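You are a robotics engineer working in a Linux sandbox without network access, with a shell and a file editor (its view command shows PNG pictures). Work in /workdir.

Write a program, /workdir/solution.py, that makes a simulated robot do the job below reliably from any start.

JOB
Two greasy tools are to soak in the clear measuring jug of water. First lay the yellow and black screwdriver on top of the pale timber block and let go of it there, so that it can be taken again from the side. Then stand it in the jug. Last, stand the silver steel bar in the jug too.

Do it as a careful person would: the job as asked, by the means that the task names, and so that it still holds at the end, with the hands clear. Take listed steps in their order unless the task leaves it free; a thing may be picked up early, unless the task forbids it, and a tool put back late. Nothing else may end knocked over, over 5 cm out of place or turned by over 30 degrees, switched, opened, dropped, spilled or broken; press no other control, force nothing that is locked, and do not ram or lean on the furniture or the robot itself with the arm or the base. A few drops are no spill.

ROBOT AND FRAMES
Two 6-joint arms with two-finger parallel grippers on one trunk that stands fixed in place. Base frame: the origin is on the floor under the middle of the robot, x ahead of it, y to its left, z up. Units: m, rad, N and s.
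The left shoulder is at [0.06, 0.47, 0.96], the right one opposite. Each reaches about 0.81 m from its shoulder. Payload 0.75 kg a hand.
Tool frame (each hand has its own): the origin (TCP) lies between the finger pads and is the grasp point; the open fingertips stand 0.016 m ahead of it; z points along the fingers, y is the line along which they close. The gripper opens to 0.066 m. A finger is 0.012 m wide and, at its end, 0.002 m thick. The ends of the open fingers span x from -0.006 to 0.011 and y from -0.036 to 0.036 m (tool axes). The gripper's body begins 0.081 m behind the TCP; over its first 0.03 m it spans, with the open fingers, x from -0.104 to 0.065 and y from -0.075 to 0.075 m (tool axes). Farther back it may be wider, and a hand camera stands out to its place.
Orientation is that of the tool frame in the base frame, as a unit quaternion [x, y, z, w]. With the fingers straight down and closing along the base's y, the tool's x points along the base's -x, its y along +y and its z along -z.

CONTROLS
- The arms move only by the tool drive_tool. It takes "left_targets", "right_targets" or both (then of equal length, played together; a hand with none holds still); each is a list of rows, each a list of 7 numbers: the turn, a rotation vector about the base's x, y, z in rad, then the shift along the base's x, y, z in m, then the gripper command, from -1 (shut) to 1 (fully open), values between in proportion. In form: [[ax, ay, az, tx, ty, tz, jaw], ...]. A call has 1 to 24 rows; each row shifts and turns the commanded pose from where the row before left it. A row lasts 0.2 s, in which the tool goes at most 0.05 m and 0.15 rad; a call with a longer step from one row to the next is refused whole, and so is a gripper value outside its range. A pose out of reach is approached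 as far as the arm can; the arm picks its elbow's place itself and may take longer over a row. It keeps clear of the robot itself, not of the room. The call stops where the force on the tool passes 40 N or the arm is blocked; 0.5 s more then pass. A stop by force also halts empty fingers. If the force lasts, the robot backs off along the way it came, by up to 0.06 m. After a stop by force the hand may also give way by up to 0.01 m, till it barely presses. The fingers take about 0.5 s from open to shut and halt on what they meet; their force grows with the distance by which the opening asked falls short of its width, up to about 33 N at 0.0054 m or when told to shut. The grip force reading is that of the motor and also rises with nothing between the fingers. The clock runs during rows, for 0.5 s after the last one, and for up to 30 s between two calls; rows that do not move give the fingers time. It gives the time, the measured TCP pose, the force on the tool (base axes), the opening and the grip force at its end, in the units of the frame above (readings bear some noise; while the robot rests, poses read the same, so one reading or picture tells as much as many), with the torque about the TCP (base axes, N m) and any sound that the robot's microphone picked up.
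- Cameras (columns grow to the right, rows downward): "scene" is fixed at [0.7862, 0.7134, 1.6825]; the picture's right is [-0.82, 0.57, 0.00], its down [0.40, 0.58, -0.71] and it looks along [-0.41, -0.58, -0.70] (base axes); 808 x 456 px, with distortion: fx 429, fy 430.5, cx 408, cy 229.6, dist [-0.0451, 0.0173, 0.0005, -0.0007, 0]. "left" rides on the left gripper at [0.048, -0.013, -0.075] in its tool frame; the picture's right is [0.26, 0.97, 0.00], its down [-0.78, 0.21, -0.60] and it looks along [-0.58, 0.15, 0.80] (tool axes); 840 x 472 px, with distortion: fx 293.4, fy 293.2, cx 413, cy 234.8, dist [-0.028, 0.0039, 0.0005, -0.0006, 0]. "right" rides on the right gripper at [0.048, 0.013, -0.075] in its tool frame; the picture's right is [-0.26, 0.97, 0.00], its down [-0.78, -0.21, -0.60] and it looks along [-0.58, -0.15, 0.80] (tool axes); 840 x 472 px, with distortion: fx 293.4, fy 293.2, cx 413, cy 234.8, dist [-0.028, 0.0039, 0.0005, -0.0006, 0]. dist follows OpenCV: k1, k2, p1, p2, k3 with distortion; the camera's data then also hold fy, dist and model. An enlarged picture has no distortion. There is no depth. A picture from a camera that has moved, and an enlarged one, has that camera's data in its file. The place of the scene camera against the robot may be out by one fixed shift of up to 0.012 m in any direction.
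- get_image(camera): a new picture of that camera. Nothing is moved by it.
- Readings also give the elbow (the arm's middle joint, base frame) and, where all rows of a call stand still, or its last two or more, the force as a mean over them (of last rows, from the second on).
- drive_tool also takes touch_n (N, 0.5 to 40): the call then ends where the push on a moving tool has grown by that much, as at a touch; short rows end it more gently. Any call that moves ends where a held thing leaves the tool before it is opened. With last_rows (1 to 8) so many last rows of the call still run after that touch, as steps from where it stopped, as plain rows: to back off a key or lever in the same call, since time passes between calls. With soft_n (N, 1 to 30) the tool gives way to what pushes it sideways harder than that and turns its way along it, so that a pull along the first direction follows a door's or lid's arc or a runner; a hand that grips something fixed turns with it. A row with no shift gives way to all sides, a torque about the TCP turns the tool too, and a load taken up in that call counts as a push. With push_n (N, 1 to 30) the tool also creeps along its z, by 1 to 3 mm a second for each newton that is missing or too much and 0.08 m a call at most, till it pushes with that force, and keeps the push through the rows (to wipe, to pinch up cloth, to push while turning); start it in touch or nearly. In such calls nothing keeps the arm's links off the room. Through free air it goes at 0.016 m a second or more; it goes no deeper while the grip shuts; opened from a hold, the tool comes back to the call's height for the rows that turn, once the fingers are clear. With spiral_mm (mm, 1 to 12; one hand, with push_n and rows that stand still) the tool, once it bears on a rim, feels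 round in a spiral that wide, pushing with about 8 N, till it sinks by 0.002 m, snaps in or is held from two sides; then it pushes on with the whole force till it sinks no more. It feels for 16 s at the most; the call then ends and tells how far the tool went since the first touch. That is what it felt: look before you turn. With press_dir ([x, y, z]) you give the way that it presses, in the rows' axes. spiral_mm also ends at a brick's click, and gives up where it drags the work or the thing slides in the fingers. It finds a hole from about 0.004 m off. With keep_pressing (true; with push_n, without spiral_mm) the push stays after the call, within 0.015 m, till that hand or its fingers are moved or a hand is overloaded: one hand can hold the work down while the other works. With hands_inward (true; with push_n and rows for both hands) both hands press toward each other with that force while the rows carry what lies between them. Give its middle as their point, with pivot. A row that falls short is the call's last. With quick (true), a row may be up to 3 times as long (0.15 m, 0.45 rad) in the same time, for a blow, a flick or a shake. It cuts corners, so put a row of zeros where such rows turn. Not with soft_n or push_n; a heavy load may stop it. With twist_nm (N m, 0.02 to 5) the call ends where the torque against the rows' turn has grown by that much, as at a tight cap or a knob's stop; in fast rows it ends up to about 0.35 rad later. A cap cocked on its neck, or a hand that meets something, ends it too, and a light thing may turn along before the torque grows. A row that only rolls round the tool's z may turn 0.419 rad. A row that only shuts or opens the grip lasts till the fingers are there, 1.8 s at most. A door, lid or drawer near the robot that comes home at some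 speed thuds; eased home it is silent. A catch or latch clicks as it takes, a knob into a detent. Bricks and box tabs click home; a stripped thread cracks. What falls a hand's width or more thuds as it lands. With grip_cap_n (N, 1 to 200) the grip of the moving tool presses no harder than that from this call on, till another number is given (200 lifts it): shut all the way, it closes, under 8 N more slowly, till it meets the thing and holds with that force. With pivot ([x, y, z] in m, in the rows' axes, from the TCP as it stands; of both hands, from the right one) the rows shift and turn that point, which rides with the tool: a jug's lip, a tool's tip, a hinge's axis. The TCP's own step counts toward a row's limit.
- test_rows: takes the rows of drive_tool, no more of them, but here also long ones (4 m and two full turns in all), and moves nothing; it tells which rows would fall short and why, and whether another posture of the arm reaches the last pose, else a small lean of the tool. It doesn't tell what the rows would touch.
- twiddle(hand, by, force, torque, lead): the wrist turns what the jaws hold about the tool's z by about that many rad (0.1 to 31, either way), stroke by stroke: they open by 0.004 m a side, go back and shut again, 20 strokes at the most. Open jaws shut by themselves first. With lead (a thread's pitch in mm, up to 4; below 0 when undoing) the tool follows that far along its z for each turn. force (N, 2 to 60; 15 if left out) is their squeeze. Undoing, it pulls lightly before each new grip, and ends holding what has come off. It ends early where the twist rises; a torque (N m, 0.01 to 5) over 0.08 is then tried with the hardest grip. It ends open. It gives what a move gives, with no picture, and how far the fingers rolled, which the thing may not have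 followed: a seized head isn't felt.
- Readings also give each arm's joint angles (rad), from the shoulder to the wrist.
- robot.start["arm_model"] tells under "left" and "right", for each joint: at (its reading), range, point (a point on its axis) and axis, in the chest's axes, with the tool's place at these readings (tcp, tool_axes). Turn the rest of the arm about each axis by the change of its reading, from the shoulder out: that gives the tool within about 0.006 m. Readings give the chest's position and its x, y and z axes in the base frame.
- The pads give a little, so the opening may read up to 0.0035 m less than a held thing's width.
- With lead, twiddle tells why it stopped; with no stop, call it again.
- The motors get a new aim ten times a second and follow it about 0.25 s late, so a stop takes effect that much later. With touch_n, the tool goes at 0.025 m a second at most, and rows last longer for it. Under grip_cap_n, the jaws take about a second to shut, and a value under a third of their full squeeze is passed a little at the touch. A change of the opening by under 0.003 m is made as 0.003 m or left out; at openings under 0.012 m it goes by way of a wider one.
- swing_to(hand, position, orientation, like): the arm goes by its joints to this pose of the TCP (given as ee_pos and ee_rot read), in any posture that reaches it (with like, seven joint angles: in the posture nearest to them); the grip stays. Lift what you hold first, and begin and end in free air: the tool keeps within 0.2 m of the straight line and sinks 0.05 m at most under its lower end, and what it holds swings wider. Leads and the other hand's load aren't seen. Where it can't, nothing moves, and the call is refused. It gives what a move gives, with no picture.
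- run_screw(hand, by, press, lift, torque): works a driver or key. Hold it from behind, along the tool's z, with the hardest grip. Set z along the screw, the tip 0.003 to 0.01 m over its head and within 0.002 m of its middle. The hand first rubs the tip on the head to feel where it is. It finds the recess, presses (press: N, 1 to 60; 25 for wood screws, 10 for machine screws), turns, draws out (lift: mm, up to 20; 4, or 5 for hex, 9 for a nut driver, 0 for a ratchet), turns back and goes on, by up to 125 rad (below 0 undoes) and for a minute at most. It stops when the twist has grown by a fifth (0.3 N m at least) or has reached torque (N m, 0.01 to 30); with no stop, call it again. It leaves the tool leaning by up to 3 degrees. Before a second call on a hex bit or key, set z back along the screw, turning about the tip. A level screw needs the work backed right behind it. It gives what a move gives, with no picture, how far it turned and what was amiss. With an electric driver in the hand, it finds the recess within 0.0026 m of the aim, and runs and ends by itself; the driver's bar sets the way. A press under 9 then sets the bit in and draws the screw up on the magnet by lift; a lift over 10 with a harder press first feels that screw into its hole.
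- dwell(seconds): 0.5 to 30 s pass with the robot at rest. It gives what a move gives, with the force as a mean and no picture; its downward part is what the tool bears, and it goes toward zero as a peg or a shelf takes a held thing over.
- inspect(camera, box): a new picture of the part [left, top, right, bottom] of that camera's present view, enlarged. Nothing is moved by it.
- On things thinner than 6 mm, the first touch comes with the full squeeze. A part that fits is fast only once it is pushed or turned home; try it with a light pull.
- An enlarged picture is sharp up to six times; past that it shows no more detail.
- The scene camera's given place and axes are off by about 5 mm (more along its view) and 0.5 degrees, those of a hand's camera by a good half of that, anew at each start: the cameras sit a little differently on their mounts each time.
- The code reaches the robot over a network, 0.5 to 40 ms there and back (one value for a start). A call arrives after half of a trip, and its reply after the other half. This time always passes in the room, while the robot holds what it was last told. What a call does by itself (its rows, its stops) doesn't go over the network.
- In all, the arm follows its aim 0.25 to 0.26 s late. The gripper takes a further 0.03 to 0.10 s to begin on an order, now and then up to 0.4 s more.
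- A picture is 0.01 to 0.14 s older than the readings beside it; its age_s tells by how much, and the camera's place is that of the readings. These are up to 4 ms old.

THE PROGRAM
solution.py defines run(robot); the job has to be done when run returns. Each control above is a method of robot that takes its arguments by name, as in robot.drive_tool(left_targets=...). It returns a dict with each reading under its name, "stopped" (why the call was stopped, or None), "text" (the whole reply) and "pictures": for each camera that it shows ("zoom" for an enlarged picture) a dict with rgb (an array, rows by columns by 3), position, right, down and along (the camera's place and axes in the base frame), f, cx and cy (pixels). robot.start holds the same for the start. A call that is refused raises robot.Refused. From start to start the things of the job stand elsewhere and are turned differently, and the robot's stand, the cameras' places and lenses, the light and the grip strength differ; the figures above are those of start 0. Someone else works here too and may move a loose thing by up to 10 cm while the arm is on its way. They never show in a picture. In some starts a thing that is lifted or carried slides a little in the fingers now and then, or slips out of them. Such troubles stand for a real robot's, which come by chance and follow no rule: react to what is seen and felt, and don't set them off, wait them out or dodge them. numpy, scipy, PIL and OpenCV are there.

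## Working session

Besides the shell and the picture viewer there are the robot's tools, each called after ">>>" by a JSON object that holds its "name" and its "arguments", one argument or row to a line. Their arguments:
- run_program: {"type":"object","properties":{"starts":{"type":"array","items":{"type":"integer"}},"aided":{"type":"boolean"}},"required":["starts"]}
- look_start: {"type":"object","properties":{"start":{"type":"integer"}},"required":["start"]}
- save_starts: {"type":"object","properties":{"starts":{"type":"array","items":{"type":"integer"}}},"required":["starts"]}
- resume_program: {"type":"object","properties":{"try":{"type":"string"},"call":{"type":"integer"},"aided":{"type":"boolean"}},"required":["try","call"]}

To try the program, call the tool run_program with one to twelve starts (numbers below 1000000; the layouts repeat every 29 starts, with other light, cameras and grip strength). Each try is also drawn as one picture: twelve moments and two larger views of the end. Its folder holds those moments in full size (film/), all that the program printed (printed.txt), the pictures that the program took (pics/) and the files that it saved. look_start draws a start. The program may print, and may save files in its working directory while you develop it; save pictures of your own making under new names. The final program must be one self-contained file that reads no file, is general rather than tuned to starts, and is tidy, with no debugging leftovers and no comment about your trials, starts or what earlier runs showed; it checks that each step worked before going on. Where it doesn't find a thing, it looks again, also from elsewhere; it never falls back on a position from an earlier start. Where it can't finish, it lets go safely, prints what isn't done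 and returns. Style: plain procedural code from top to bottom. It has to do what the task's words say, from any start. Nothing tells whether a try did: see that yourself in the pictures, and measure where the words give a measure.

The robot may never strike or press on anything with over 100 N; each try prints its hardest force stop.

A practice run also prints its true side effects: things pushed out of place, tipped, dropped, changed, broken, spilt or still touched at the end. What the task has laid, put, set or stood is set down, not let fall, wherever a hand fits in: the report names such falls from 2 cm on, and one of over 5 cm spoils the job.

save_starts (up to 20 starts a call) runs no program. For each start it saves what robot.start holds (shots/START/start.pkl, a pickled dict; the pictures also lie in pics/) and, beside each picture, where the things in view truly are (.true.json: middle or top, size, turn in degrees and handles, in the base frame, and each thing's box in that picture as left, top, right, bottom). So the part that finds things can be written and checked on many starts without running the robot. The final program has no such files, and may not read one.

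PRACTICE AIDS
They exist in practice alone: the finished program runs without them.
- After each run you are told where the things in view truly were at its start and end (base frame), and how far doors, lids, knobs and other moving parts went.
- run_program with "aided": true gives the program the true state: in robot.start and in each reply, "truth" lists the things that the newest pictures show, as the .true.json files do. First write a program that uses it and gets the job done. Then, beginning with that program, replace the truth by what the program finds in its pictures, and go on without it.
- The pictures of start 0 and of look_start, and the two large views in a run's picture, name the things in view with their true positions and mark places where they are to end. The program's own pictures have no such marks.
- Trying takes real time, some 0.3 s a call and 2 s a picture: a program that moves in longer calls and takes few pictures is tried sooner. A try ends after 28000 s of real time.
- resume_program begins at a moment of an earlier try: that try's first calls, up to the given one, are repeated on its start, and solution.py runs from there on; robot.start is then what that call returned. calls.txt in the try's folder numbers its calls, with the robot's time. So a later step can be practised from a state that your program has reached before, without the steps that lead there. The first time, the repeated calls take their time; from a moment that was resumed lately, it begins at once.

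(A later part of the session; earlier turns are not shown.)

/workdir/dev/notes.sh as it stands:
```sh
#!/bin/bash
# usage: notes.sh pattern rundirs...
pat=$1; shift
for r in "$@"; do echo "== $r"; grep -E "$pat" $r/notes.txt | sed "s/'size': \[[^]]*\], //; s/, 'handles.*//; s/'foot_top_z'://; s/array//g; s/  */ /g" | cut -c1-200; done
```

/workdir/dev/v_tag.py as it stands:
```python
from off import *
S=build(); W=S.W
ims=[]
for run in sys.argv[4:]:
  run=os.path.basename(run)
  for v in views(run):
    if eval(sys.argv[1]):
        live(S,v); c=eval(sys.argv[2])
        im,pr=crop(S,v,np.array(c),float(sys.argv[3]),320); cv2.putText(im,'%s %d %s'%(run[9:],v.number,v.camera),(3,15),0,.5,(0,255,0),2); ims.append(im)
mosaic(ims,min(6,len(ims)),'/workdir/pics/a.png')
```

```bash
cd /workdir && cat dev/exp_aim.py; cat runs/015_start14/notes.txt | cut -c1-200 | tail -40; dev/notes.sh 'at release|at grasp|STOP|TROUBLE|before release' runs/014_start{4,5,18,27} | cut -c1-180
```

```text
def run(robot):
    take_stock(robot)
    h="right"
    def sync():
        p,R,_=forward(h,W.aim[h]); c=W.reading["clock"]
        W.reading=robot.swing_to(hand=h,position=list(map(float,p)),orientation=list(map(float,Rotation.from_matrix(R).as_quat())),like=list(map(float,np.insert(W.aim[h],2,0))))
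        note("  sync %.1fs"%(W.reading["clock"]-c),(1000*(read_joints(h)-W.aim[h])).round(), W.reading["text"][:100].replace("\n"," "))
    def go(qs,tag,speed=.15):
        W.trim[h]*=0
        drive(h,qs,speed)
        W.trim[h]*=0
        note(tag,"resid",(1000*(read_joints(h)-W.aim[h]-friction_lag(h,qs[-1],W.way[h]))).round(),"way",W.way[h],"miss",(1000*(pose(h)[0]-forward(h,qs[-1])[0])).round(1),"true-model",(1000*(np.delete(W.reading[h+"_joint angles"],2)-read_joints(h))).round())
    A=np.array([.3,-.2,1.4,.3,1.2,.5]); B=np.array([.5,0.,1.6,.5,1.0,.8]); 
    def probe_(tag):
        go([A],tag+" A0"); go([B],tag+" B"); go([A],tag+" A")
    probe_("first"); sync(); sync(); probe_("synced")
    rng=np.random.default_rng(1)
    for k in range(3):
        for j in range(4):
            go([np.array([.3,-.4,1.5,0,1.2,0])+rng.uniform(-1,1,6)*[.4,.3,.4,1.5,.7,2.5]],"  rnd")
        probe_("after")
    sync(); probe_("synced")
    grip(h,0.03); grip(h,0.066); probe_("gripped")
    W.reading=robot.dwell(seconds=1); probe_("dwelled")
    sync()
    for q3 in (1.0,.8,.65,.55,.45):
        C=np.array([.4,.75-q3/2,q3,0,1.2,0])
        go([C],"far %.2f"%q3); go(list(straight(h,C,-.03*UP)),"  down",.05); go([C],"  up",.05); sync()
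    probe_("end")
  67.1   rnd resid [-6. -1. -2.  1.  2. -3.] way [ 1. -1.  1.  1.  1. -1.] miss [ 0.5 -0.9  0.6] true-model [ 0.  1. -2. -1.  1.  0.]
  70.6   rnd resid [-10.   2.  -4.  -3.   7.  -0.] way [ 1. -1. -1. -1. -1. -1.] miss [ 1.1 -2.2 -0.2] true-model [ 1.  0. -1. -3. -0. -2.]
  74.9   rnd resid [-6.  5. -3.  6.  8. -4.] way [-1.  1.  1.  1. -1.  1.] miss [ 1.5 -1.3 -0.4] true-model [ 0.  0. -1. -2.  1. -0.]
  77.4 after A0 resid [-5.  3. -5. -4. -1.  4.] way [ 1.  1. -1. -1.  1.  1.] miss [ 2.1 -2.1  0.9] true-model [-0.  2. -4.  1.  4. -3.]
  79.5 after B resid [-5.  1.  1.  4.  1. -6.] way [ 1.  1.  1.  1. -1.  1.] miss [ 1.1 -1.6 -0.7] true-model [-1.  1. -2.  0.  4. -2.]
  81.6 after A resid [-12.   0.   1.   2.   5. -11.] way [-1. -1. -1. -1.  1. -1.] miss [ 1.1 -4.2 -1. ] true-model [-0.  1. -1. -0.  1.  0.]
  82.3   sync 0.7s [-4. 27. 12. -0.  3. -3.] clock: 82.3 left_ee_pos: [0.3019, 0.1867, 1.1915] left_ee_rot: [0.0, 1.0, 0.004, -0.004] left_ft_for
  83.2 synced A0 resid [ 0.  1. -4. -5.  4.  4.] way [ 1. -1. -1.  1. -1.  1.] miss [ 0.1 -0.8  0.5] true-model [-0.  0.  0.  0.  2. -1.]
  85.3 synced B resid [-5. -1. -3.  5.  5. -8.] way [ 1.  1.  1.  1. -1.  1.] miss [ 0.4 -1.1  1.4] true-model [ 1.  1. -2. -2.  2.  2.]
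  87.3 synced A resid [-1.  7. -8. -4.  8. -2.] way [-1. -1. -1. -1.  1. -1.] miss [ 1.4 -0.4 -1. ] true-model [-1.  1. -1. -1.  2. -1.]
  90.5 gripped A0 resid [-0.  0.  1. -4. -3. -1.] way [-1. -1.  1.  1. -1. -1.] miss [ 0.8 -0.6  0. ] true-model [-2.  1. -3.  2.  2. -2.]
  92.6 gripped B resid [-7. -3. -3.  4.  4. -7.] way [ 1.  1.  1.  1. -1.  1.] miss [ 0.9 -2.1  2.8] true-model [-1.  1. -2.  2.  3. -2.]
  94.7 gripped A resid [ 2.  2. -4. -9.  3.  0.] way [-1. -1. -1. -1.  1. -1.] miss [ 0.5 -0.8 -0.1] true-model [-2.  3. -3.  0.  5. -1.]
  97.1 dwelled A0 resid [-0.  1. -6.  1.  5.  4.] way [ 1. -1.  1.  1. -1.  1.] miss [-0.3  0.1  1.4] true-model [-2.  2. -3.  1.  3. -3.]
  99.2 dwelled B resid [ 1. -7.  8.  1. -7. -3.] way [ 1.  1.  1.  1. -1.  1.] miss [-1.1 -0.3  0.9] true-model [-0.  0. -2.  0.  2. -1.]
 101.3 dwelled A resid [-3. -7.  8. -5.  2. -3.] way [-1. -1. -1. -1.  1. -1.] miss [-1.5 -2.7 -0.6] true-model [ 0. -1. -1.  2. -1. -3.]
 102.0   sync 0.7s [-2. 18. 14. -2. -2. -2.] clock: 102.0 left_ee_pos: [0.3019, 0.1867, 1.1916] left_ee_rot: [0.0, 1.0, 0.004, -0.004] left_ft_fo
 103.9 far 1.00 resid [-3. -4.  8. -2.  6. -0.] way [ 1.  1. -1. -1.  1. -1.] miss [-1.3 -2.7 -1.9] true-model [-1.  2. -1. -0.  0. -3.]
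 105.4   down resid [ -4.   8. -11.  11.  12.  -7.] way [ 1. -1.  1.  1. -1. -1.] miss [ 0.7  0.3 -1.6] true-model [-0.  1. -2. -2.  2.  0.]
 106.9   up resid [ -3.   6. -13.  -1.  11.  -1.] way [ 1.  1. -1. -1.  1.  1.] miss [ 1.  -1.4  0.9] true-model [ 1.  1. -1. -2.  2.  1.]
 107.6   sync 0.7s [-3. 11. -2.  1. 10.  0.] clock: 107.6 left_ee_pos: [0.3019, 0.1867, 1.1916] left_ee_rot: [0.0, 1.0, 0.004, -0.003] left_ft_fo
 108.8 far 0.80 resid [ 1.  4. -6.  7.  1. -1.] way [ 1.  1. -1.  1. -1. -1.] miss [0.1 1.9 0.4] true-model [ 0.  2. -3. -2.  3. -1.]
 110.8   down resid [ 1.  2. -0. -6.  1. -4.] way [ 1. -1.  1. -1. -1. -1.] miss [ 0.2 -0.1 -1.1] true-model [-0.  3. -7.  1.  7. -1.]
 112.5   up resid [ 2.  1. -2.  1.  4. -1.] way [ 1.  1. -1.  1.  1.  1.] miss [-0.8  1.3 -0.7] true-model [-1. -0.  1.  1. -0. -1.]
 113.2   sync 0.7s [ 0. 10.  3. -5.  7. -4.] clock: 113.2 left_ee_pos: [0.3016, 0.1872, 1.1926] left_ee_rot: [-0.001, 1.0, 0.004, -0.003] left_ft
 114.3 far 0.65 resid [-0.  0.  5.  6. -4.  5.] way [-1.  1. -1.  1. -1.  1.] miss [ 0.2  1.  -1.6] true-model [-2.  3. -6.  3.  5. -3.]
 116.6   down resid [ -1.  12. -23.  -3.  20.  -4.] way [-1. -1.  1. -1. -1. -1.] miss [ 1.3 -0.7 -0.3] true-model [-1.  2. -1.  1.  0. -1.]
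 118.3   up resid [-2. -2.  2.  7. -0. -1.] way [-1.  1. -1.  1.  1.  1.] miss [-0.5 -0.1  0.5] true-model [-0.  1. -3. -2.  1. -1.]
 119.0   sync 0.7s [ 0.  4. 13.  1. -1. -4.] clock: 119.0 left_ee_pos: [0.3015, 0.187, 1.1927] left_ee_rot: [0.0, 1.0, 0.004, -0.003] left_ft_for
 119.9 far 0.55 resid [ 1.  2. -3. -4.  3.  4.] way [ 1.  1. -1. -1.  1.  1.] miss [-0.  -0.  -0.4] true-model [-1.  3. -8.  2.  5. -4.]
 122.2   down resid [ 1.  7. -6.  5.  2. -1.] way [ 1. -1.  1.  1. -1. -1.] miss [ 0.9  1.9 -2. ] true-model [-1.  4. -5.  2.  4. -2.]
 124.1   up resid [  2.  18. -34.  -2.  20.  -4.] way [ 1.  1. -1. -1.  1. -1.] miss [ 1.   1.3 -0.2] true-model [-1.  3. -5. -0.  2. -1.]
 124.8   sync 0.7s [ -0.  23. -19.   4.  17.  -1.] clock: 124.8 left_ee_pos: [0.3015, 0.1869, 1.1927] left_ee_rot: [0.0, 1.0, 0.004, -0.003] left_ft_fo
 125.7 far 0.45 resid [-1.  4. -8.  6.  2. -5.] way [-1.  1. -1.  1. -1.  1.] miss [0.2 0.8 0.4] true-model [ 1.  3. -6. -1.  4. -0.]
 128.2   down resid [-3.  5. -2. -1.  3.  0.] way [-1. -1.  1. -1. -1.  1.] miss [ 1.5 -1.2 -2.9] true-model [ 1.  2. -6. -1.  3.  2.]
 130.3   up resid [ -1.  10. -21.  -5.  15.   3.] way [ 1.  1. -1. -1.  1.  1.] miss [ 0.5 -1.5  0.1] true-model [-1.  4. -8. -0.  5. -1.]
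 131.0   sync 0.7s [-1. 14. -5. -0. 12.  1.] clock: 131.0 left_ee_pos: [0.3016, 0.1868, 1.1927] left_ee_rot: [0.0, 1.0, 0.004, -0.003] left_ft_fo
 133.3 end A0 resid [ 4. 10. -7. -5. -5.  0.] way [-1. -1.  1.  1. -1.  1.] miss [ 3.2  1.7 -0.9] true-model [-2.  2. -0.  2.  1. -1.]
 135.3 end B resid [ -3.   7. -13.   1.   9.   1.] way [ 1.  1.  1.  1. -1.  1.] miss [1.8 0.2 1.5] true-model [-0.  0. -0.  0.  0. -0.]
 137.4 end A resid [  7.  -0.  -9. -15.   7.   8.] way [-1. -1. -1. -1.  1. -1.] miss [-1.1  0.2  2.1] true-model [-0.  1. -3. -1.  3.  0.]
== runs/014_start4
 92.4 at grasp [-0.499 0.533 -0.089] [1.6, -0.4, 5.6]
 140.7 at release [ 0.36 -1.3 0.734] [13.3, -21.5, 6.5]
 140.7 before release screwdriver #27 score 0.00 [0.328 0.078 0.995] [ 0.172 0.985 -0. ] ERR [0.4 3.4 0. ] yaw -1 {'tilt': 6, [0.976, 1.015]
 180.8 at grasp [-0.345 -1.176 -0.531] [-8.2, -12.4, 0.4]
 185.2 STOP left stopped in row 2 (right hand): the held thing left the tool; the commanded pose is now the [0.293 0.527 1.16 ] [-0.1, 1.6, 1.1]
 196.6 TROUBLE the screwdriver slipped out of the fingers
 234.9 at grasp [ 0.493 -0.005 -1.633] [-8.3, -14.3, 0.9]
 285.5 at release [6.253 0.148 1.845] [-6.6, -5.6, 10.2]
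 285.5 before release screwdriver #47 score 0.00 [ 0.544 -0.078 0.96 ] [-0.268 0.224 -0.937] ERR [ 7.6 -5. -4.4] yaw 1 {'tilt': 91, [0.86, 1.068]
 332.4 at grasp [1.895 0.413 0.288] [-10.2, -10.1, 2.9]
 414.6 at release [ 0.441 3.262 -9.845] [-17.9, -15.3, 0.5]
 414.6 before release bar #67 score 0.00 [ 0.555 -0.043 0.936] [-0.135 0.262 0.956] ERR [ 2.2 10.3 -3.3] yaw 5 {'tilt': 88, [0.863, 1.015]}
== runs/014_start5
 92.4 at grasp [-0.433 0.114 -0.209] [1.8, -0.6, 6.2]
 136.0 at release [-0.786 -1.382 0.778] [10.5, -20.6, 5.7]
 136.0 before release screwdriver #27 score 0.00 [0.3 0.072 0.995] [ 0.174 0.985 -0. ] ERR [ 1. -1. 0.] yaw -0 {'tilt': 3, [0.977, 1.013]
 164.1 TROUBLE the screwdriver is no longer where it was
 206.4 at grasp [-0.612 -0.714 -1.021] [-6.6, -11.3, 0.8]
 247.1 at release [0.706 1.175 2.935] [3.0, 4.6, 10.6]
 247.1 before release screwdriver #44 score 0.00 [ 0.465 -0.002 0.96 ] [ 0.176 -0.284 -0.943] ERR [-6.6 13.3 -4.9] yaw 4 {'tilt': 89, [0.862, 1.069]
 290.0 at grasp [0.777 0.113 1.189] [15.9, 2.9, -1.6]
 343.9 at release [ 0.218 0.007 -1.915] [2.6, 2.4, 5.0]
 343.9 before release bar #59 score 0.00 [ 0.497 -0.002 0.936] [-0.295 -0.036 -0.955] ERR [ 11.6 2.5 -10.4] yaw -2 {'tilt': 87, [0.87, 1.022]}
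== runs/014_start18
 85.8 TROUBLE the screwdriver is no longer where it was
 113.9 at grasp [ 0.746 0.162 -0.206] [-14.0, 5.5, 0.3]
 153.9 at release [0.3 0.289 1.277] [15.5, -16.4, 2.3]
 153.9 before release screwdriver #30 score 0.00 [0.409 0.006 0.995] [ 0.978 0.21 -0. ] ERR [ -2. -0.1 -12. ] yaw 1 {'tilt': 21, [0.985, 1.029]
 191.8 at grasp [-1.805 -0.413 0.74 ] [-0.4, 1.4, 5.1]
 232.2 at release [ 1.205 -1.439 -0.121] [-21.4, -8.5, -5.2]
 232.2 before release screwdriver #43 score 0.00 [ 0.693 -0.163 0.96 ] [-0.178 0.284 -0.942] ERR [ 7.9 -9.9 -3.9] yaw 2 {'tilt': 90, [0.861, 1.068]
 274.4 at grasp [1.258 0.989 1.654] [0.6, 5.6, 12.2]
 335.4 at release [-0.039 0.138 -0.546] [-25.0, -17.2, -4.8]
 335.4 before release bar #58 score 0.00 [ 0.703 -0.107 0.936] [ 0.179 -0.235 -0.955] ERR [ -7.5 14.1 -15.3] yaw 2 {'tilt': 92, [0.875, 1.027]}
== runs/014_start27
 103.2 at grasp [0.335 0.35 1.464] [2.3, -0.8, 6.6]
 106.6 STOP left stopped in row 6 (left hand): the held thing left the tool; the commanded pose is now the [0.438 0.372 0.917] [1.6, -0.7, -0.3]
 106.6 TROUBLE the screwdriver slipped out of the fingers
 135.1 at grasp [-1.342 -0.128 1.245] [2.7, -1.3, 6.9]
 178.8 at release [0.383 0.304 7.768] [8.3, -13.2, -1.3]
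 178.8 before release screwdriver #31 score 0.00 [ 0.427 -0. 0.995] [ 0.761 0.649 -0. ] ERR [ -1.8 0.5 -16. ] yaw 1 {'tilt': 9, [0.991, 1.031]
 203.5 at grasp [ 0.595 -0.073 0.222] [-10.3, -15.2, -2.0]
 254.4 at release [ 0.731 -0.97 0.156] [-28.2, -9.3, -3.0]
 254.4 before release screwdriver #44 score 0.00 [ 0.697 -0.145 0.96 ] [-0.133 0.311 -0.941] ERR [ 5.9 -4.5 -3. ] yaw 1 {'tilt': 93, [0.859, 1.067]
 303.9 at grasp [ 1.511 0.63 -0.783] [3.0, 1.1, 6.8]
 350.8 at release [ 0.562 1.327 -0.414] [18.5, 22.2, 8.8]
 350.8 before release bar #59 score 0.00 [ 0.417 -0.063 0.988] [-0.35 0.937 -0. ] ERR [-0.5 -0.5 -1. ] yaw 0 {'tilt': 10, [0.979, 1.0]}
 372.9 TROUBLE the bar has to be gripped anew
 388.2 at grasp [-0.1 0.646 0.707] [4.3, 1.0, 6.9]
 442.9 STOP right stopped in row 2 (right hand): the force on the tool passed its limit at 40 N (the reading [ 0.687 -0.119 1.015] [-8.9, -3.6, -2.3]
 444.8 at release [ 1.245 -1.249 6.294] [10.5, 4.2, 3.4]
 444.8 before release bar #72 score 0.00 [ 0.686 -0.118 0.933] [ 0.226 0.327 -0.917] ERR [-12.2 -10.4 -21.2] yaw 3 {'tilt': 97, [0.879, 1.03]}
```

```bash
cd /workdir && awk '$1>168 && $1<180' runs/014_start27/notes.txt | cut -c1-260; echo; awk '$1>436 && $1<446' runs/014_start27/notes.txt | cut -c1-260; echo; awk '$1>405 && $1<416' runs/014_start4/notes.txt | cut -c1-260
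```

```text
 171.4 travel right miss 4.9 [-0.25  -0.514  1.738  0.     1.646 -0.   ]
 171.4 jug [ 0.709 -0.121] [0.67]
 171.4 places [ 0.409 -0.035  1.743] [ 0.411 -0.034  1.754] 0.9127790133158366 [ 0.709 -0.121  3.76 ] [ 0.709 -0.121  3.78 ]
 171.4   settle [ 1.6 -2.   2.6] dq [ -6.  45. -92.  18.  66.  -8.] aim [ -3.  45. -81.  13.  71.  -4.] way [-1.  1. -1.  1. -1. -1.] trim [ -3.  -2. -30.  -1.  30.  -4.   1.  24.  -1.  12.  -1.   1.]
 174.9   settle [ 4.6 -6.2 -0.3] dq [ -2.  35. -59.   9.  22.  -2.] aim [ -3.  65. -58.  14.  58.  -4.] way [ 1.  1.  1. -1. -1. -1.] trim [ -3.  -2. -30.   6.  30.  -6.  -1.  30. -30.  12.  -1.   1.]
 176.0   settle [ 2.  -2.1 -5.1] dq [  0.  22. -23.   1.  13.  -5.] aim [ -3.  63. -52.  13.  49.  -7.] way [ 1. -1.  1. -1. -1.  1.] trim [ -3.  14. -30.   6.  30.  -6.  -1.  30. -30.  12.  -1.  -3.]
 176.9   settle [ 1.1 -1.  -2.1] dq [ -0.  17. -25.   3.  20.   1.] aim [ -3.  74. -54.  15.  56.  -5.] way [ 1. -1.  1. -1. -1.  1.] trim [ -3.  26. -30.   8.  30.  -6.  -1.  30. -30.  12.  -1.  -2.]
 177.9   settle [ 0.8 -0.3  4.3] dq [ -0.   7. -28.   3.  24.  -2.] aim [ -3.  76. -57.  18.  60.  -7.] way [ 1. -1.  1. -1. -1.  1.] trim [ -3.  30. -30.  11.  30.  -6.  -1.  30. -30.  12.  -1.  -3.]
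 178.8 at release [0.383 0.304 7.768] [8.3, -13.2, -1.3]
 178.8 before release screwdriver #31 score 0.00 [ 0.427 -0.     0.995] [ 0.761  0.649 -0.   ] ERR [ -1.8   0.5 -16. ] yaw 1 {'size': [0.204, 0.034, 0.031], 'tilt': 9, 'foot_top_z': [0.991, 1.031], 'handles': [[0.379, -0.038, 1.011]]}

 440.8   settle [ 1.9 -2.4  4.3] dq [  0. -11.  13. -12. -22.  16.] aim [ -5.   8.  29.  15. -23. -16.] way [ 1.  1. -1. -1.  1.  1.] trim [  0.  16.  13.  12.   6.  -1.  -3.   3.  -8.   7. -15. -18.]
 441.7   settle [-0.6  1.9  2.1] dq [  2.   2.  -9.   3.   5. -10.] aim [ -3.  14.  17.   3. -11.  -7.] way [ 1.  1. -1.  1.  1. -1.] trim [  0.  16.   7.  12.   6.  -7.  -2.   4.  -8.   8. -11. -18.]
 442.9 STOP right stopped in row 2 (right hand): the force on the tool passed its limit at 40 N (the reading [ 0.687 -0.119  1.015] [-8.9, -3.6, -2.3]
 442.9   settle [ 1.9 -2.5 -0.6] dq [ -3.  -5.  14.   3. -18.  -6.] aim [0. 0. 0. 0. 0. 0.] way [-1. -1.  1. -1. -1.  1.] trim [  0.  16.   7.  12.   6.  -7.  -2.   4.  -8.   8. -11. -18.]
 443.8   settle [ 0.2 -0.2  5.4] dq [  2.  -2. -13. -19.   8.  21.] aim [-2. 11.  6. -1. -4. -0.] way [ 1.  1. -1. -1.  1.  1.] trim [ 0. 16. -2. -1.  6. -7. -1.  3. -8.  8. -6. -4.]
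 444.8 at release [ 1.245 -1.249  6.294] [10.5, 4.2, 3.4]
 444.8 before release bar #72 score 0.00 [ 0.686 -0.118  0.933] [ 0.226  0.327 -0.917] ERR [-12.2 -10.4 -21.2] yaw 3 {'size': [0.15, 0.018, 0.019], 'tilt': 97, 'foot_top_z': [0.879, 1.03]}

 409.3   settle [-1.2  5.3 -1.3] dq [  4. -29.  70.  -1. -80.  15.] aim [  10.  -51.  112.  -37. -111.   48.] way [-1.  1. -1.  1.  1. -1.] trim [  7. -16.  30.  -9.  -9.  30.   3. -30.   1. -30. -30.   9.]
 410.6   settle [-0.4  4.1 -4.7] dq [  1. -31.  84.   2. -91.  11.] aim [   9.  -54.  126.  -34. -122.   44.] way [-1.  1. -1.  1.  1. -1.] trim [  7. -16.  30.  -9.  -9.  30.   3. -30.   1. -29. -30.   9.]
 412.0   settle [ 2.3  0.4 -6.7] dq [  1. -28.  87. -28. -89.  23.] aim [  11.  -50.  129.  -31. -120.   56.] way [-1.  1. -1. -1.  1. -1.] trim [  8. -16.  30. -29.  -9.  30.   3. -30.   1. -29. -30.   9.]
 413.3   settle [ 0.   3.2 -8.8] dq [ -0. -23.  80.  -0. -85.  15.] aim [  10.  -46.  122.  -35. -116.   48.] way [-1.  1. -1.  1.  1. -1.] trim [  8. -16.  30. -29.  -9.  30.   3. -30.   1. -29. -30.   9.]
 414.6 at release [ 0.441  3.262 -9.845] [-17.9, -15.3, 0.5]
 414.6 before release bar #67 score 0.00 [ 0.555 -0.043  0.936] [-0.135  0.262  0.956] ERR [ 2.2 10.3 -3.3] yaw 5 {'size': [0.15, 0.018, 0.019], 'tilt': 88, 'foot_top_z': [0.863, 1.015]}
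```

```bash
cd /workdir && dev/notes.sh 'take|hold |set_down|TROUBLE|STOP|release|gripped|standing|travel right' runs/014_start19 | cut -c1-170 | awk '$1>180'; dev/notes.sh 'hold ' runs/01[34]_* | grep -v "hold -\?[0-4] 0" | cut -c1-150
```

```text
== runs/014_start19
 184.9 gripped 0.0315 [0.059 0. 0.043] [0.82 0. 0.573] [-6.8, -9.1, 0.4]
 191.9 hold -2 0 screwdriver #43 score 0.95 [0.323 0.039 1.027] [-0.096 0.995 -0.041] ERR [-0.2 -3.5 -5.2] yaw 2 {'tilt': 3, [1.013, 1.051]
 198.9 set_down screwdriver cost 1.7 (([ 0.625, -0.104, 0.96 ]), ([-0.219, 0.248, -0.944]))
 206.4 travel right miss 3.6 [ 0.504 0.296 1.069 0.304 0.688 -0.16 ]
 210.4 hold -4 0 screwdriver #46 score 1.08 [ 0.59 -0.12 1.13] [ 0.095 0.252 -0.963] ERR [ 6.7 -2.4 1.4] yaw -15 {'tilt': 99, [1.024, 1.233]
 223.0 at release [-0.127 -0.135 -1.534] [-19.1, -10.5, -5.7]
 223.0 before release screwdriver #49 score 0.00 [ 0.625 -0.104 0.96 ] [-0.219 0.248 -0.944] ERR [ 13.9 -17.9 -3.8] yaw 4 {'tilt': 89, [0.861, 1.068]
 233.0 travel right miss 1.5 [-0.25 -0.514 1.738 0. 1.646 -0. ]
 238.5 travel right miss 1.4 [0.406 0.262 1.188 0.448 1.034 2.139]
 238.5 standing screwdriver #51 score 0.64 [ 0.609 -0.096 0.952] [-0.04 0.496 -0.867] ERR [ 1.1 -2.2 1.5] yaw -5 {'tilt': 112, [0.85, 1.051]
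 243.3 travel right miss 0.6 [-0.25 -0.514 1.738 0. 1.646 -0. ]
 248.6 travel right miss 0.9 [0.518 0.149 1.46 0.249 1.449 1.538]
 248.6 take right bar cost 7.0 (([0.043, 0. , 0.05 ]), ([-0.766, -0. , -0.643]))
 263.1 travel right miss 1.4 [ 1.128 -0.18 2.414 -0.953 0.63 -1.58 ]
 269.0 gripped 0.0103 [0.044 0. 0.05 ] [-0.769 -0. -0.639] [-6.5, -8.3, 1.5]
 276.2 hold -14 0 bar #58 score 0.74 [ 0.385 -0.186 0.89 ] [-0.934 -0.267 0.237] ERR [-5.1 -2.3 -0.6] yaw -1 {'tilt': 18, [0.859, 0.923]}
 285.4 set_down bar cost 5.4 (([ 0.601, -0.062, 0.933]), ([-0.378, 0.078, 0.923]))
 292.6 travel right miss 3.9 [ 0.678 0.409 0.957 -0.195 0.811 0.115]
 296.5 hold -27 0 bar #61 score 0.42 [ 0.616 -0.068 1.12 ] [-0.638 -0.337 0.692] ERR [-1.1 -3.6 9.5] yaw -1 {'tilt': 137, [1.053, 1.17]}
 305.2 set_down bar cost 46.2 (([ 0.601, -0.065, 0.93 ]), ([-0.454, -0.136, 0.881]))
 310.1 hold 2 0 bar #66 score 0.66 [ 0.617 -0.068 1.12 ] [-0.627 -0.326 0.708] ERR [-1.1 -4. 9.3] yaw -2 {'tilt': 137, [1.052, 1.17]}
 319.1 set_down bar cost 9.7 (([0.325, 0.044, 0.988]), ([-0.996, 0.087, -0. ]))
 327.9 travel right miss 2.2 [ 1.592 0.722 1.051 -1.382 1.641 -1.353]
 335.2 hold -20 0 bar #69 score 0.43 [0.301 0.047 1.019] [-0.936 0.078 0.342] ERR [-8.8 0.2 -1.4] yaw -1 {'tilt': 26, [0.979, 1.061]}
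 347.1 set_down bar cost 12.1 (([0.325, 0.044, 0.988]), ([-0.996, -0.087, -0. ]))
 350.6 travel right miss 5.1 [ 1.593 0.635 1.438 -1.751 1.596 -1.065]
 354.8 hold -21 0 bar #74 score 0.32 [0.3 0.043 1.018] [-0.926 -0.077 0.37 ] ERR [-11.1 -1.7 -5.2] yaw -1 {'tilt': 29, [0.979, 1.067]}
 363.6 set_down bar cost inf (([0.325, 0.044, 0.988]), ([ 0.087, 0.996, -0. ]))
 368.4 hold 0 0 bar #79 score 0.48 [0.3 0.043 1.02 ] [-0.925 -0.081 0.37 ] ERR [-10.3 -1.4 -3.9] yaw -1 {'tilt': 30, [0.979, 1.07]}
 377.1 set_down bar cost inf (([ 0.296, -0.213, 0.868]), ([ 1., 0., -0.]))
 377.1 TROUBLE the bar has to be gripped anew
 385.0 hold 0 0 bar #82 score 0.41 [0.251 0.038 1.031] [-0.921 -0.078 0.381] ERR [-6.8 -1.2 -0.1] yaw -1 {'tilt': 36, [0.979, 1.083]}
 393.4 set_down bar cost 5.2 (([ 0.601, -0.068, 0.931]), ([-0.451, -0.052, 0.891]))
 400.3 travel right miss 2.0 [ 0.796 0.427 0.998 -0.722 0.877 -2.14 ]
 407.5 hold -24 0 bar #85 score 0.10 [ 0.56 -0.089 1.092] [-0.093 -0.147 0.985] ERR [-9.5 -7.4 4.7] yaw -72 {'tilt': 96, [1.011, 1.163]}
 423.9 at release [-1.776 -0.687 -0.332] [-19.0, -18.1, -4.8]
 423.9 before release bar #88 score 0.00 [ 0.601 -0.068 0.931] [-0.451 -0.052 0.891] ERR [ 5.9 -3.7 -11.2] yaw -174 {'tilt': 106, [0.867, 1.017]}
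 438.0 travel right miss 2.5 [-0.25 -0.514 1.738 0. 1.646 -0. ]
 443.5 travel right miss 2.9 [0.406 0.262 1.188 0.448 1.034 2.139]
 443.5 standing bar #90 score 0.43 [ 0.625 -0.07 0.933] [0.341 0.17 0.924] ERR [10.1 -9.5 2.3] yaw 23 {'tilt': 124, [0.863, 0.999]}
 449.6 travel right miss 2.7 [-0.25 -0.514 1.738 0. 1.646 -0. ]
== runs/013_start1
 234.2 hold 4 4 bar #49 score 0.77 [ 0.305 -0.149 0.899] [ 0.091 0.993 -0.08 ] ERR [ 1. -0.7 -6. ] yaw 1 {'tilt': 3, [0.892, 0.918]}
 258.0 hold -19 0 bar #52 score 0.42 [ 0.459 -0.092 1.104] [-0.227 -0.013 -0.974] ERR [1.4 0.9 0.9] yaw 4 {'tilt': 76, [1.028, 1.179]}
 285.3 hold 6 4 bar #57 score 0.51 [ 0.513 -0.041 1.097] [ 0.092 -0.017 -0.996] ERR [ 3.2 2.6 -2.5] yaw 14 {'tilt': 92, [1.024, 1.176]}
== runs/013_start14
 346.3 hold 16 -4 bar #60 score 0.74 [ 0.333 -0.226 0.89 ] [-0.868 -0.403 0.289] ERR [ 1. -0. -3.3] yaw -0 {'tilt': 19, [0.859, 0.927]}
 417.8 hold -2 4 bar #70 score 0.75 [ 0.571 -0.099 1.11 ] [-0.077 -0.13 0.989] ERR [-2.5 1.3 2.9] yaw 12 {'tilt': 98, [1.031, 1.183]}
== runs/013_start2
 109.0 hold 5 0 screwdriver #24 score 1.09 [0.324 0.149 1.057] [ 0.889 0.45 -0.088] ERR [-0.3 -0.1 -3.5] yaw -0 {'tilt': 1, [1.044, 1.077]
 189.7 hold 6 0 screwdriver #42 score 1.04 [ 0.527 -0.091 1.118] [ 0.505 -0.453 -0.735] ERR [2. 0.7 4.8] yaw 0 {'tilt': 131, [1.026, 1.2]
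 271.4 hold -15 0 bar #59 score 1.16 [ 0.269 -0.241 0.891] [0.424 0.864 0.271] ERR [-0.4 1.7 -1.3] yaw -0 {'tilt': 19, [0.859, 0.926]}
 294.4 hold -5 -4 bar #62 score 0.34 [ 0.546 -0.163 1.102] [-0.256 -0.201 0.946] ERR [ 3.4 -0.8 1. ] yaw -8 {'tilt': 109, [1.027, 1.176]}
 311.6 hold 0 -16 bar #67 score 0.45 [ 0.554 -0.161 1.089] [ 0.001 -0.093 0.996] ERR [ 2.2 -1.6 -16.7] yaw 1 {'tilt': 92, [1.03, 1.181]}
 329.2 hold 1 12 bar #72 score 0.50 [ 0.531 -0.18 1.111] [-0.187 -0.264 0.946] ERR [ 2.8 -0.8 -3.9] yaw -1 {'tilt': 104, [1.04, 1.189]}
 346.8 hold 2 4 bar #77 score 0.48 [ 0.538 -0.173 1.106] [-0.117 -0.25 0.961] ERR [ 1. -0. 0.1] yaw -0 {'tilt': 102, [1.03, 1.181]}
== runs/013_start24
 91.8 hold 4 4 screwdriver #21 score 0.47 [0.39 0.321 0.912] [ 0.991 -0.121 -0.064] ERR [ 2.5 -2. -6.1] yaw -2 {'tilt': 1, [0.902, 0.934]
 239.8 hold 10 0 screwdriver #53 score 0.82 [0.346 0.127 1.027] [ 0.16 0.971 -0.178] ERR [ 0.1 0.7 -7.3] yaw 1 {'tilt': 1, [1.017, 1.051]
 264.0 hold -2 -4 screwdriver #56 score 0.80 [0.347 0.134 1.06 ] [ 0.016 -0.999 0.042] ERR [ 0. 1.9 -6. ] yaw -0 {'tilt': 9, [1.035, 1.097]
 321.3 hold -1 4 screwdriver #66 score 0.83 [0.348 0.128 1.028] [-0.004 -0.999 -0.036] ERR [-0.7 0.8 -5.1] yaw -0 {'tilt': 3, [1.015, 1.051]
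 337.8 hold -2 4 screwdriver #69 score 1.01 [ 0.564 -0.026 1.126] [ 0.371 -0.076 -0.926] ERR [ 2.1 -3.6 3.5] yaw -5 {'tilt': 107, [1.019, 1.225]
 393.1 hold 0 8 bar #81 score 1.09 [ 0.472 -0.268 0.907] [ 0.999 0.043 -0.004] ERR [ 1. -1.1 -4.7] yaw -1 {'tilt': 1, [0.902, 0.922]}
 414.2 hold -2 12 bar #84 score 0.31 [ 0.587 -0.062 1.084] [ 0.292 0.281 -0.914] ERR [ 3.8 2.8 -14.4] yaw -1 {'tilt': 111, [1.025, 1.172]}
== runs/013_start26
 117.2 hold -5 -4 screwdriver #25 score 1.01 [0.351 0.486 0.909] [-0.934 0.349 -0.077] ERR [ 2.3 -1. -6.4] yaw -0 {'tilt': 2, [0.898, 0.932]
 255.2 hold 0 -4 bar #53 score 1.03 [ 0.333 -0.245 0.906] [-0.804 -0.594 0.006] ERR [ 1.2 1.7 -3. ] yaw -1 {'tilt': 1, [0.9, 0.919]}
 270.3 hold 0 -4 bar #56 score 1.04 [ 0.335 -0.244 0.91 ] [-0.804 -0.594 -0.004] ERR [ 1.9 2. -2.1] yaw -1 {'tilt': 1, [0.902, 0.922]}
 339.6 hold 0 4 bar #69 score 1.31 [ 0.392 -0.142 0.903] [ 0.76 -0.65 -0.011] ERR [-0.8 -2. -3.5] yaw 0 {'tilt': 1, [0.896, 0.916]}
 362.4 hold -2 8 bar #72 score 0.67 [ 0.542 -0.151 1.097] [ 0.165 0.104 -0.981] ERR [ 1.4 -2. -2.6] yaw -8 {'tilt': 98, [1.024, 1.177]}
== runs/013_start3
== runs/014_start14
 107.1 hold 7 0 screwdriver #21 score 0.93 [0.394 0.405 0.908] [ 0.412 -0.9 -0.141] ERR [-0.5 1.6 -8.5] yaw -0 {'tilt': 4, [0.894, 0.939]
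== runs/014_start18
== runs/014_start19
 276.2 hold -14 0 bar #58 score 0.74 [ 0.385 -0.186 0.89 ] [-0.934 -0.267 0.237] ERR [-5.1 -2.3 -0.6] yaw -1 {'tilt': 18, [0.859, 0.923]}
 296.5 hold -27 0 bar #61 score 0.42 [ 0.616 -0.068 1.12 ] [-0.638 -0.337 0.692] ERR [-1.1 -3.6 9.5] yaw -1 {'tilt': 137, [1.053, 1.17]}
 335.2 hold -20 0 bar #69 score 0.43 [0.301 0.047 1.019] [-0.936 0.078 0.342] ERR [-8.8 0.2 -1.4] yaw -1 {'tilt': 26, [0.979, 1.061]}
 354.8 hold -21 0 bar #74 score 0.32 [0.3 0.043 1.018] [-0.926 -0.077 0.37 ] ERR [-11.1 -1.7 -5.2] yaw -1 {'tilt': 29, [0.979, 1.067]}
 407.5 hold -24 0 bar #85 score 0.10 [ 0.56 -0.089 1.092] [-0.093 -0.147 0.985] ERR [-9.5 -7.4 4.7] yaw -72 {'tilt': 96, [1.011, 1.163]}
== runs/014_start27
== runs/014_start4
 189.9 hold -32 0 screwdriver #34 score 0.20 [0.324 0.061 0.995] [ 0.138 0.841 -0.524] ERR [ 7.2 -9.4 0. ] yaw -3 {'tilt': 0, [0.98, 1.011]
 368.8 hold -24 0 bar #59 score 0.39 [ 0.555 -0.072 1.105] [-0.398 -0.37 0.84 ] ERR [0.6 2.9 5. ] yaw 2 {'tilt': 122, [1.032, 1.169]}
== runs/014_start5
```

```bash
cd /workdir && rm -f pics/a.png && cd dev && python v_tag.py 'v.tag=="standing bar"' 'S.spot(W.jug,.95)' .1 ../runs/013_start{1,2,3,24,26} ../runs/014_start{4,5,18,19}
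```

```text
(no output)
```

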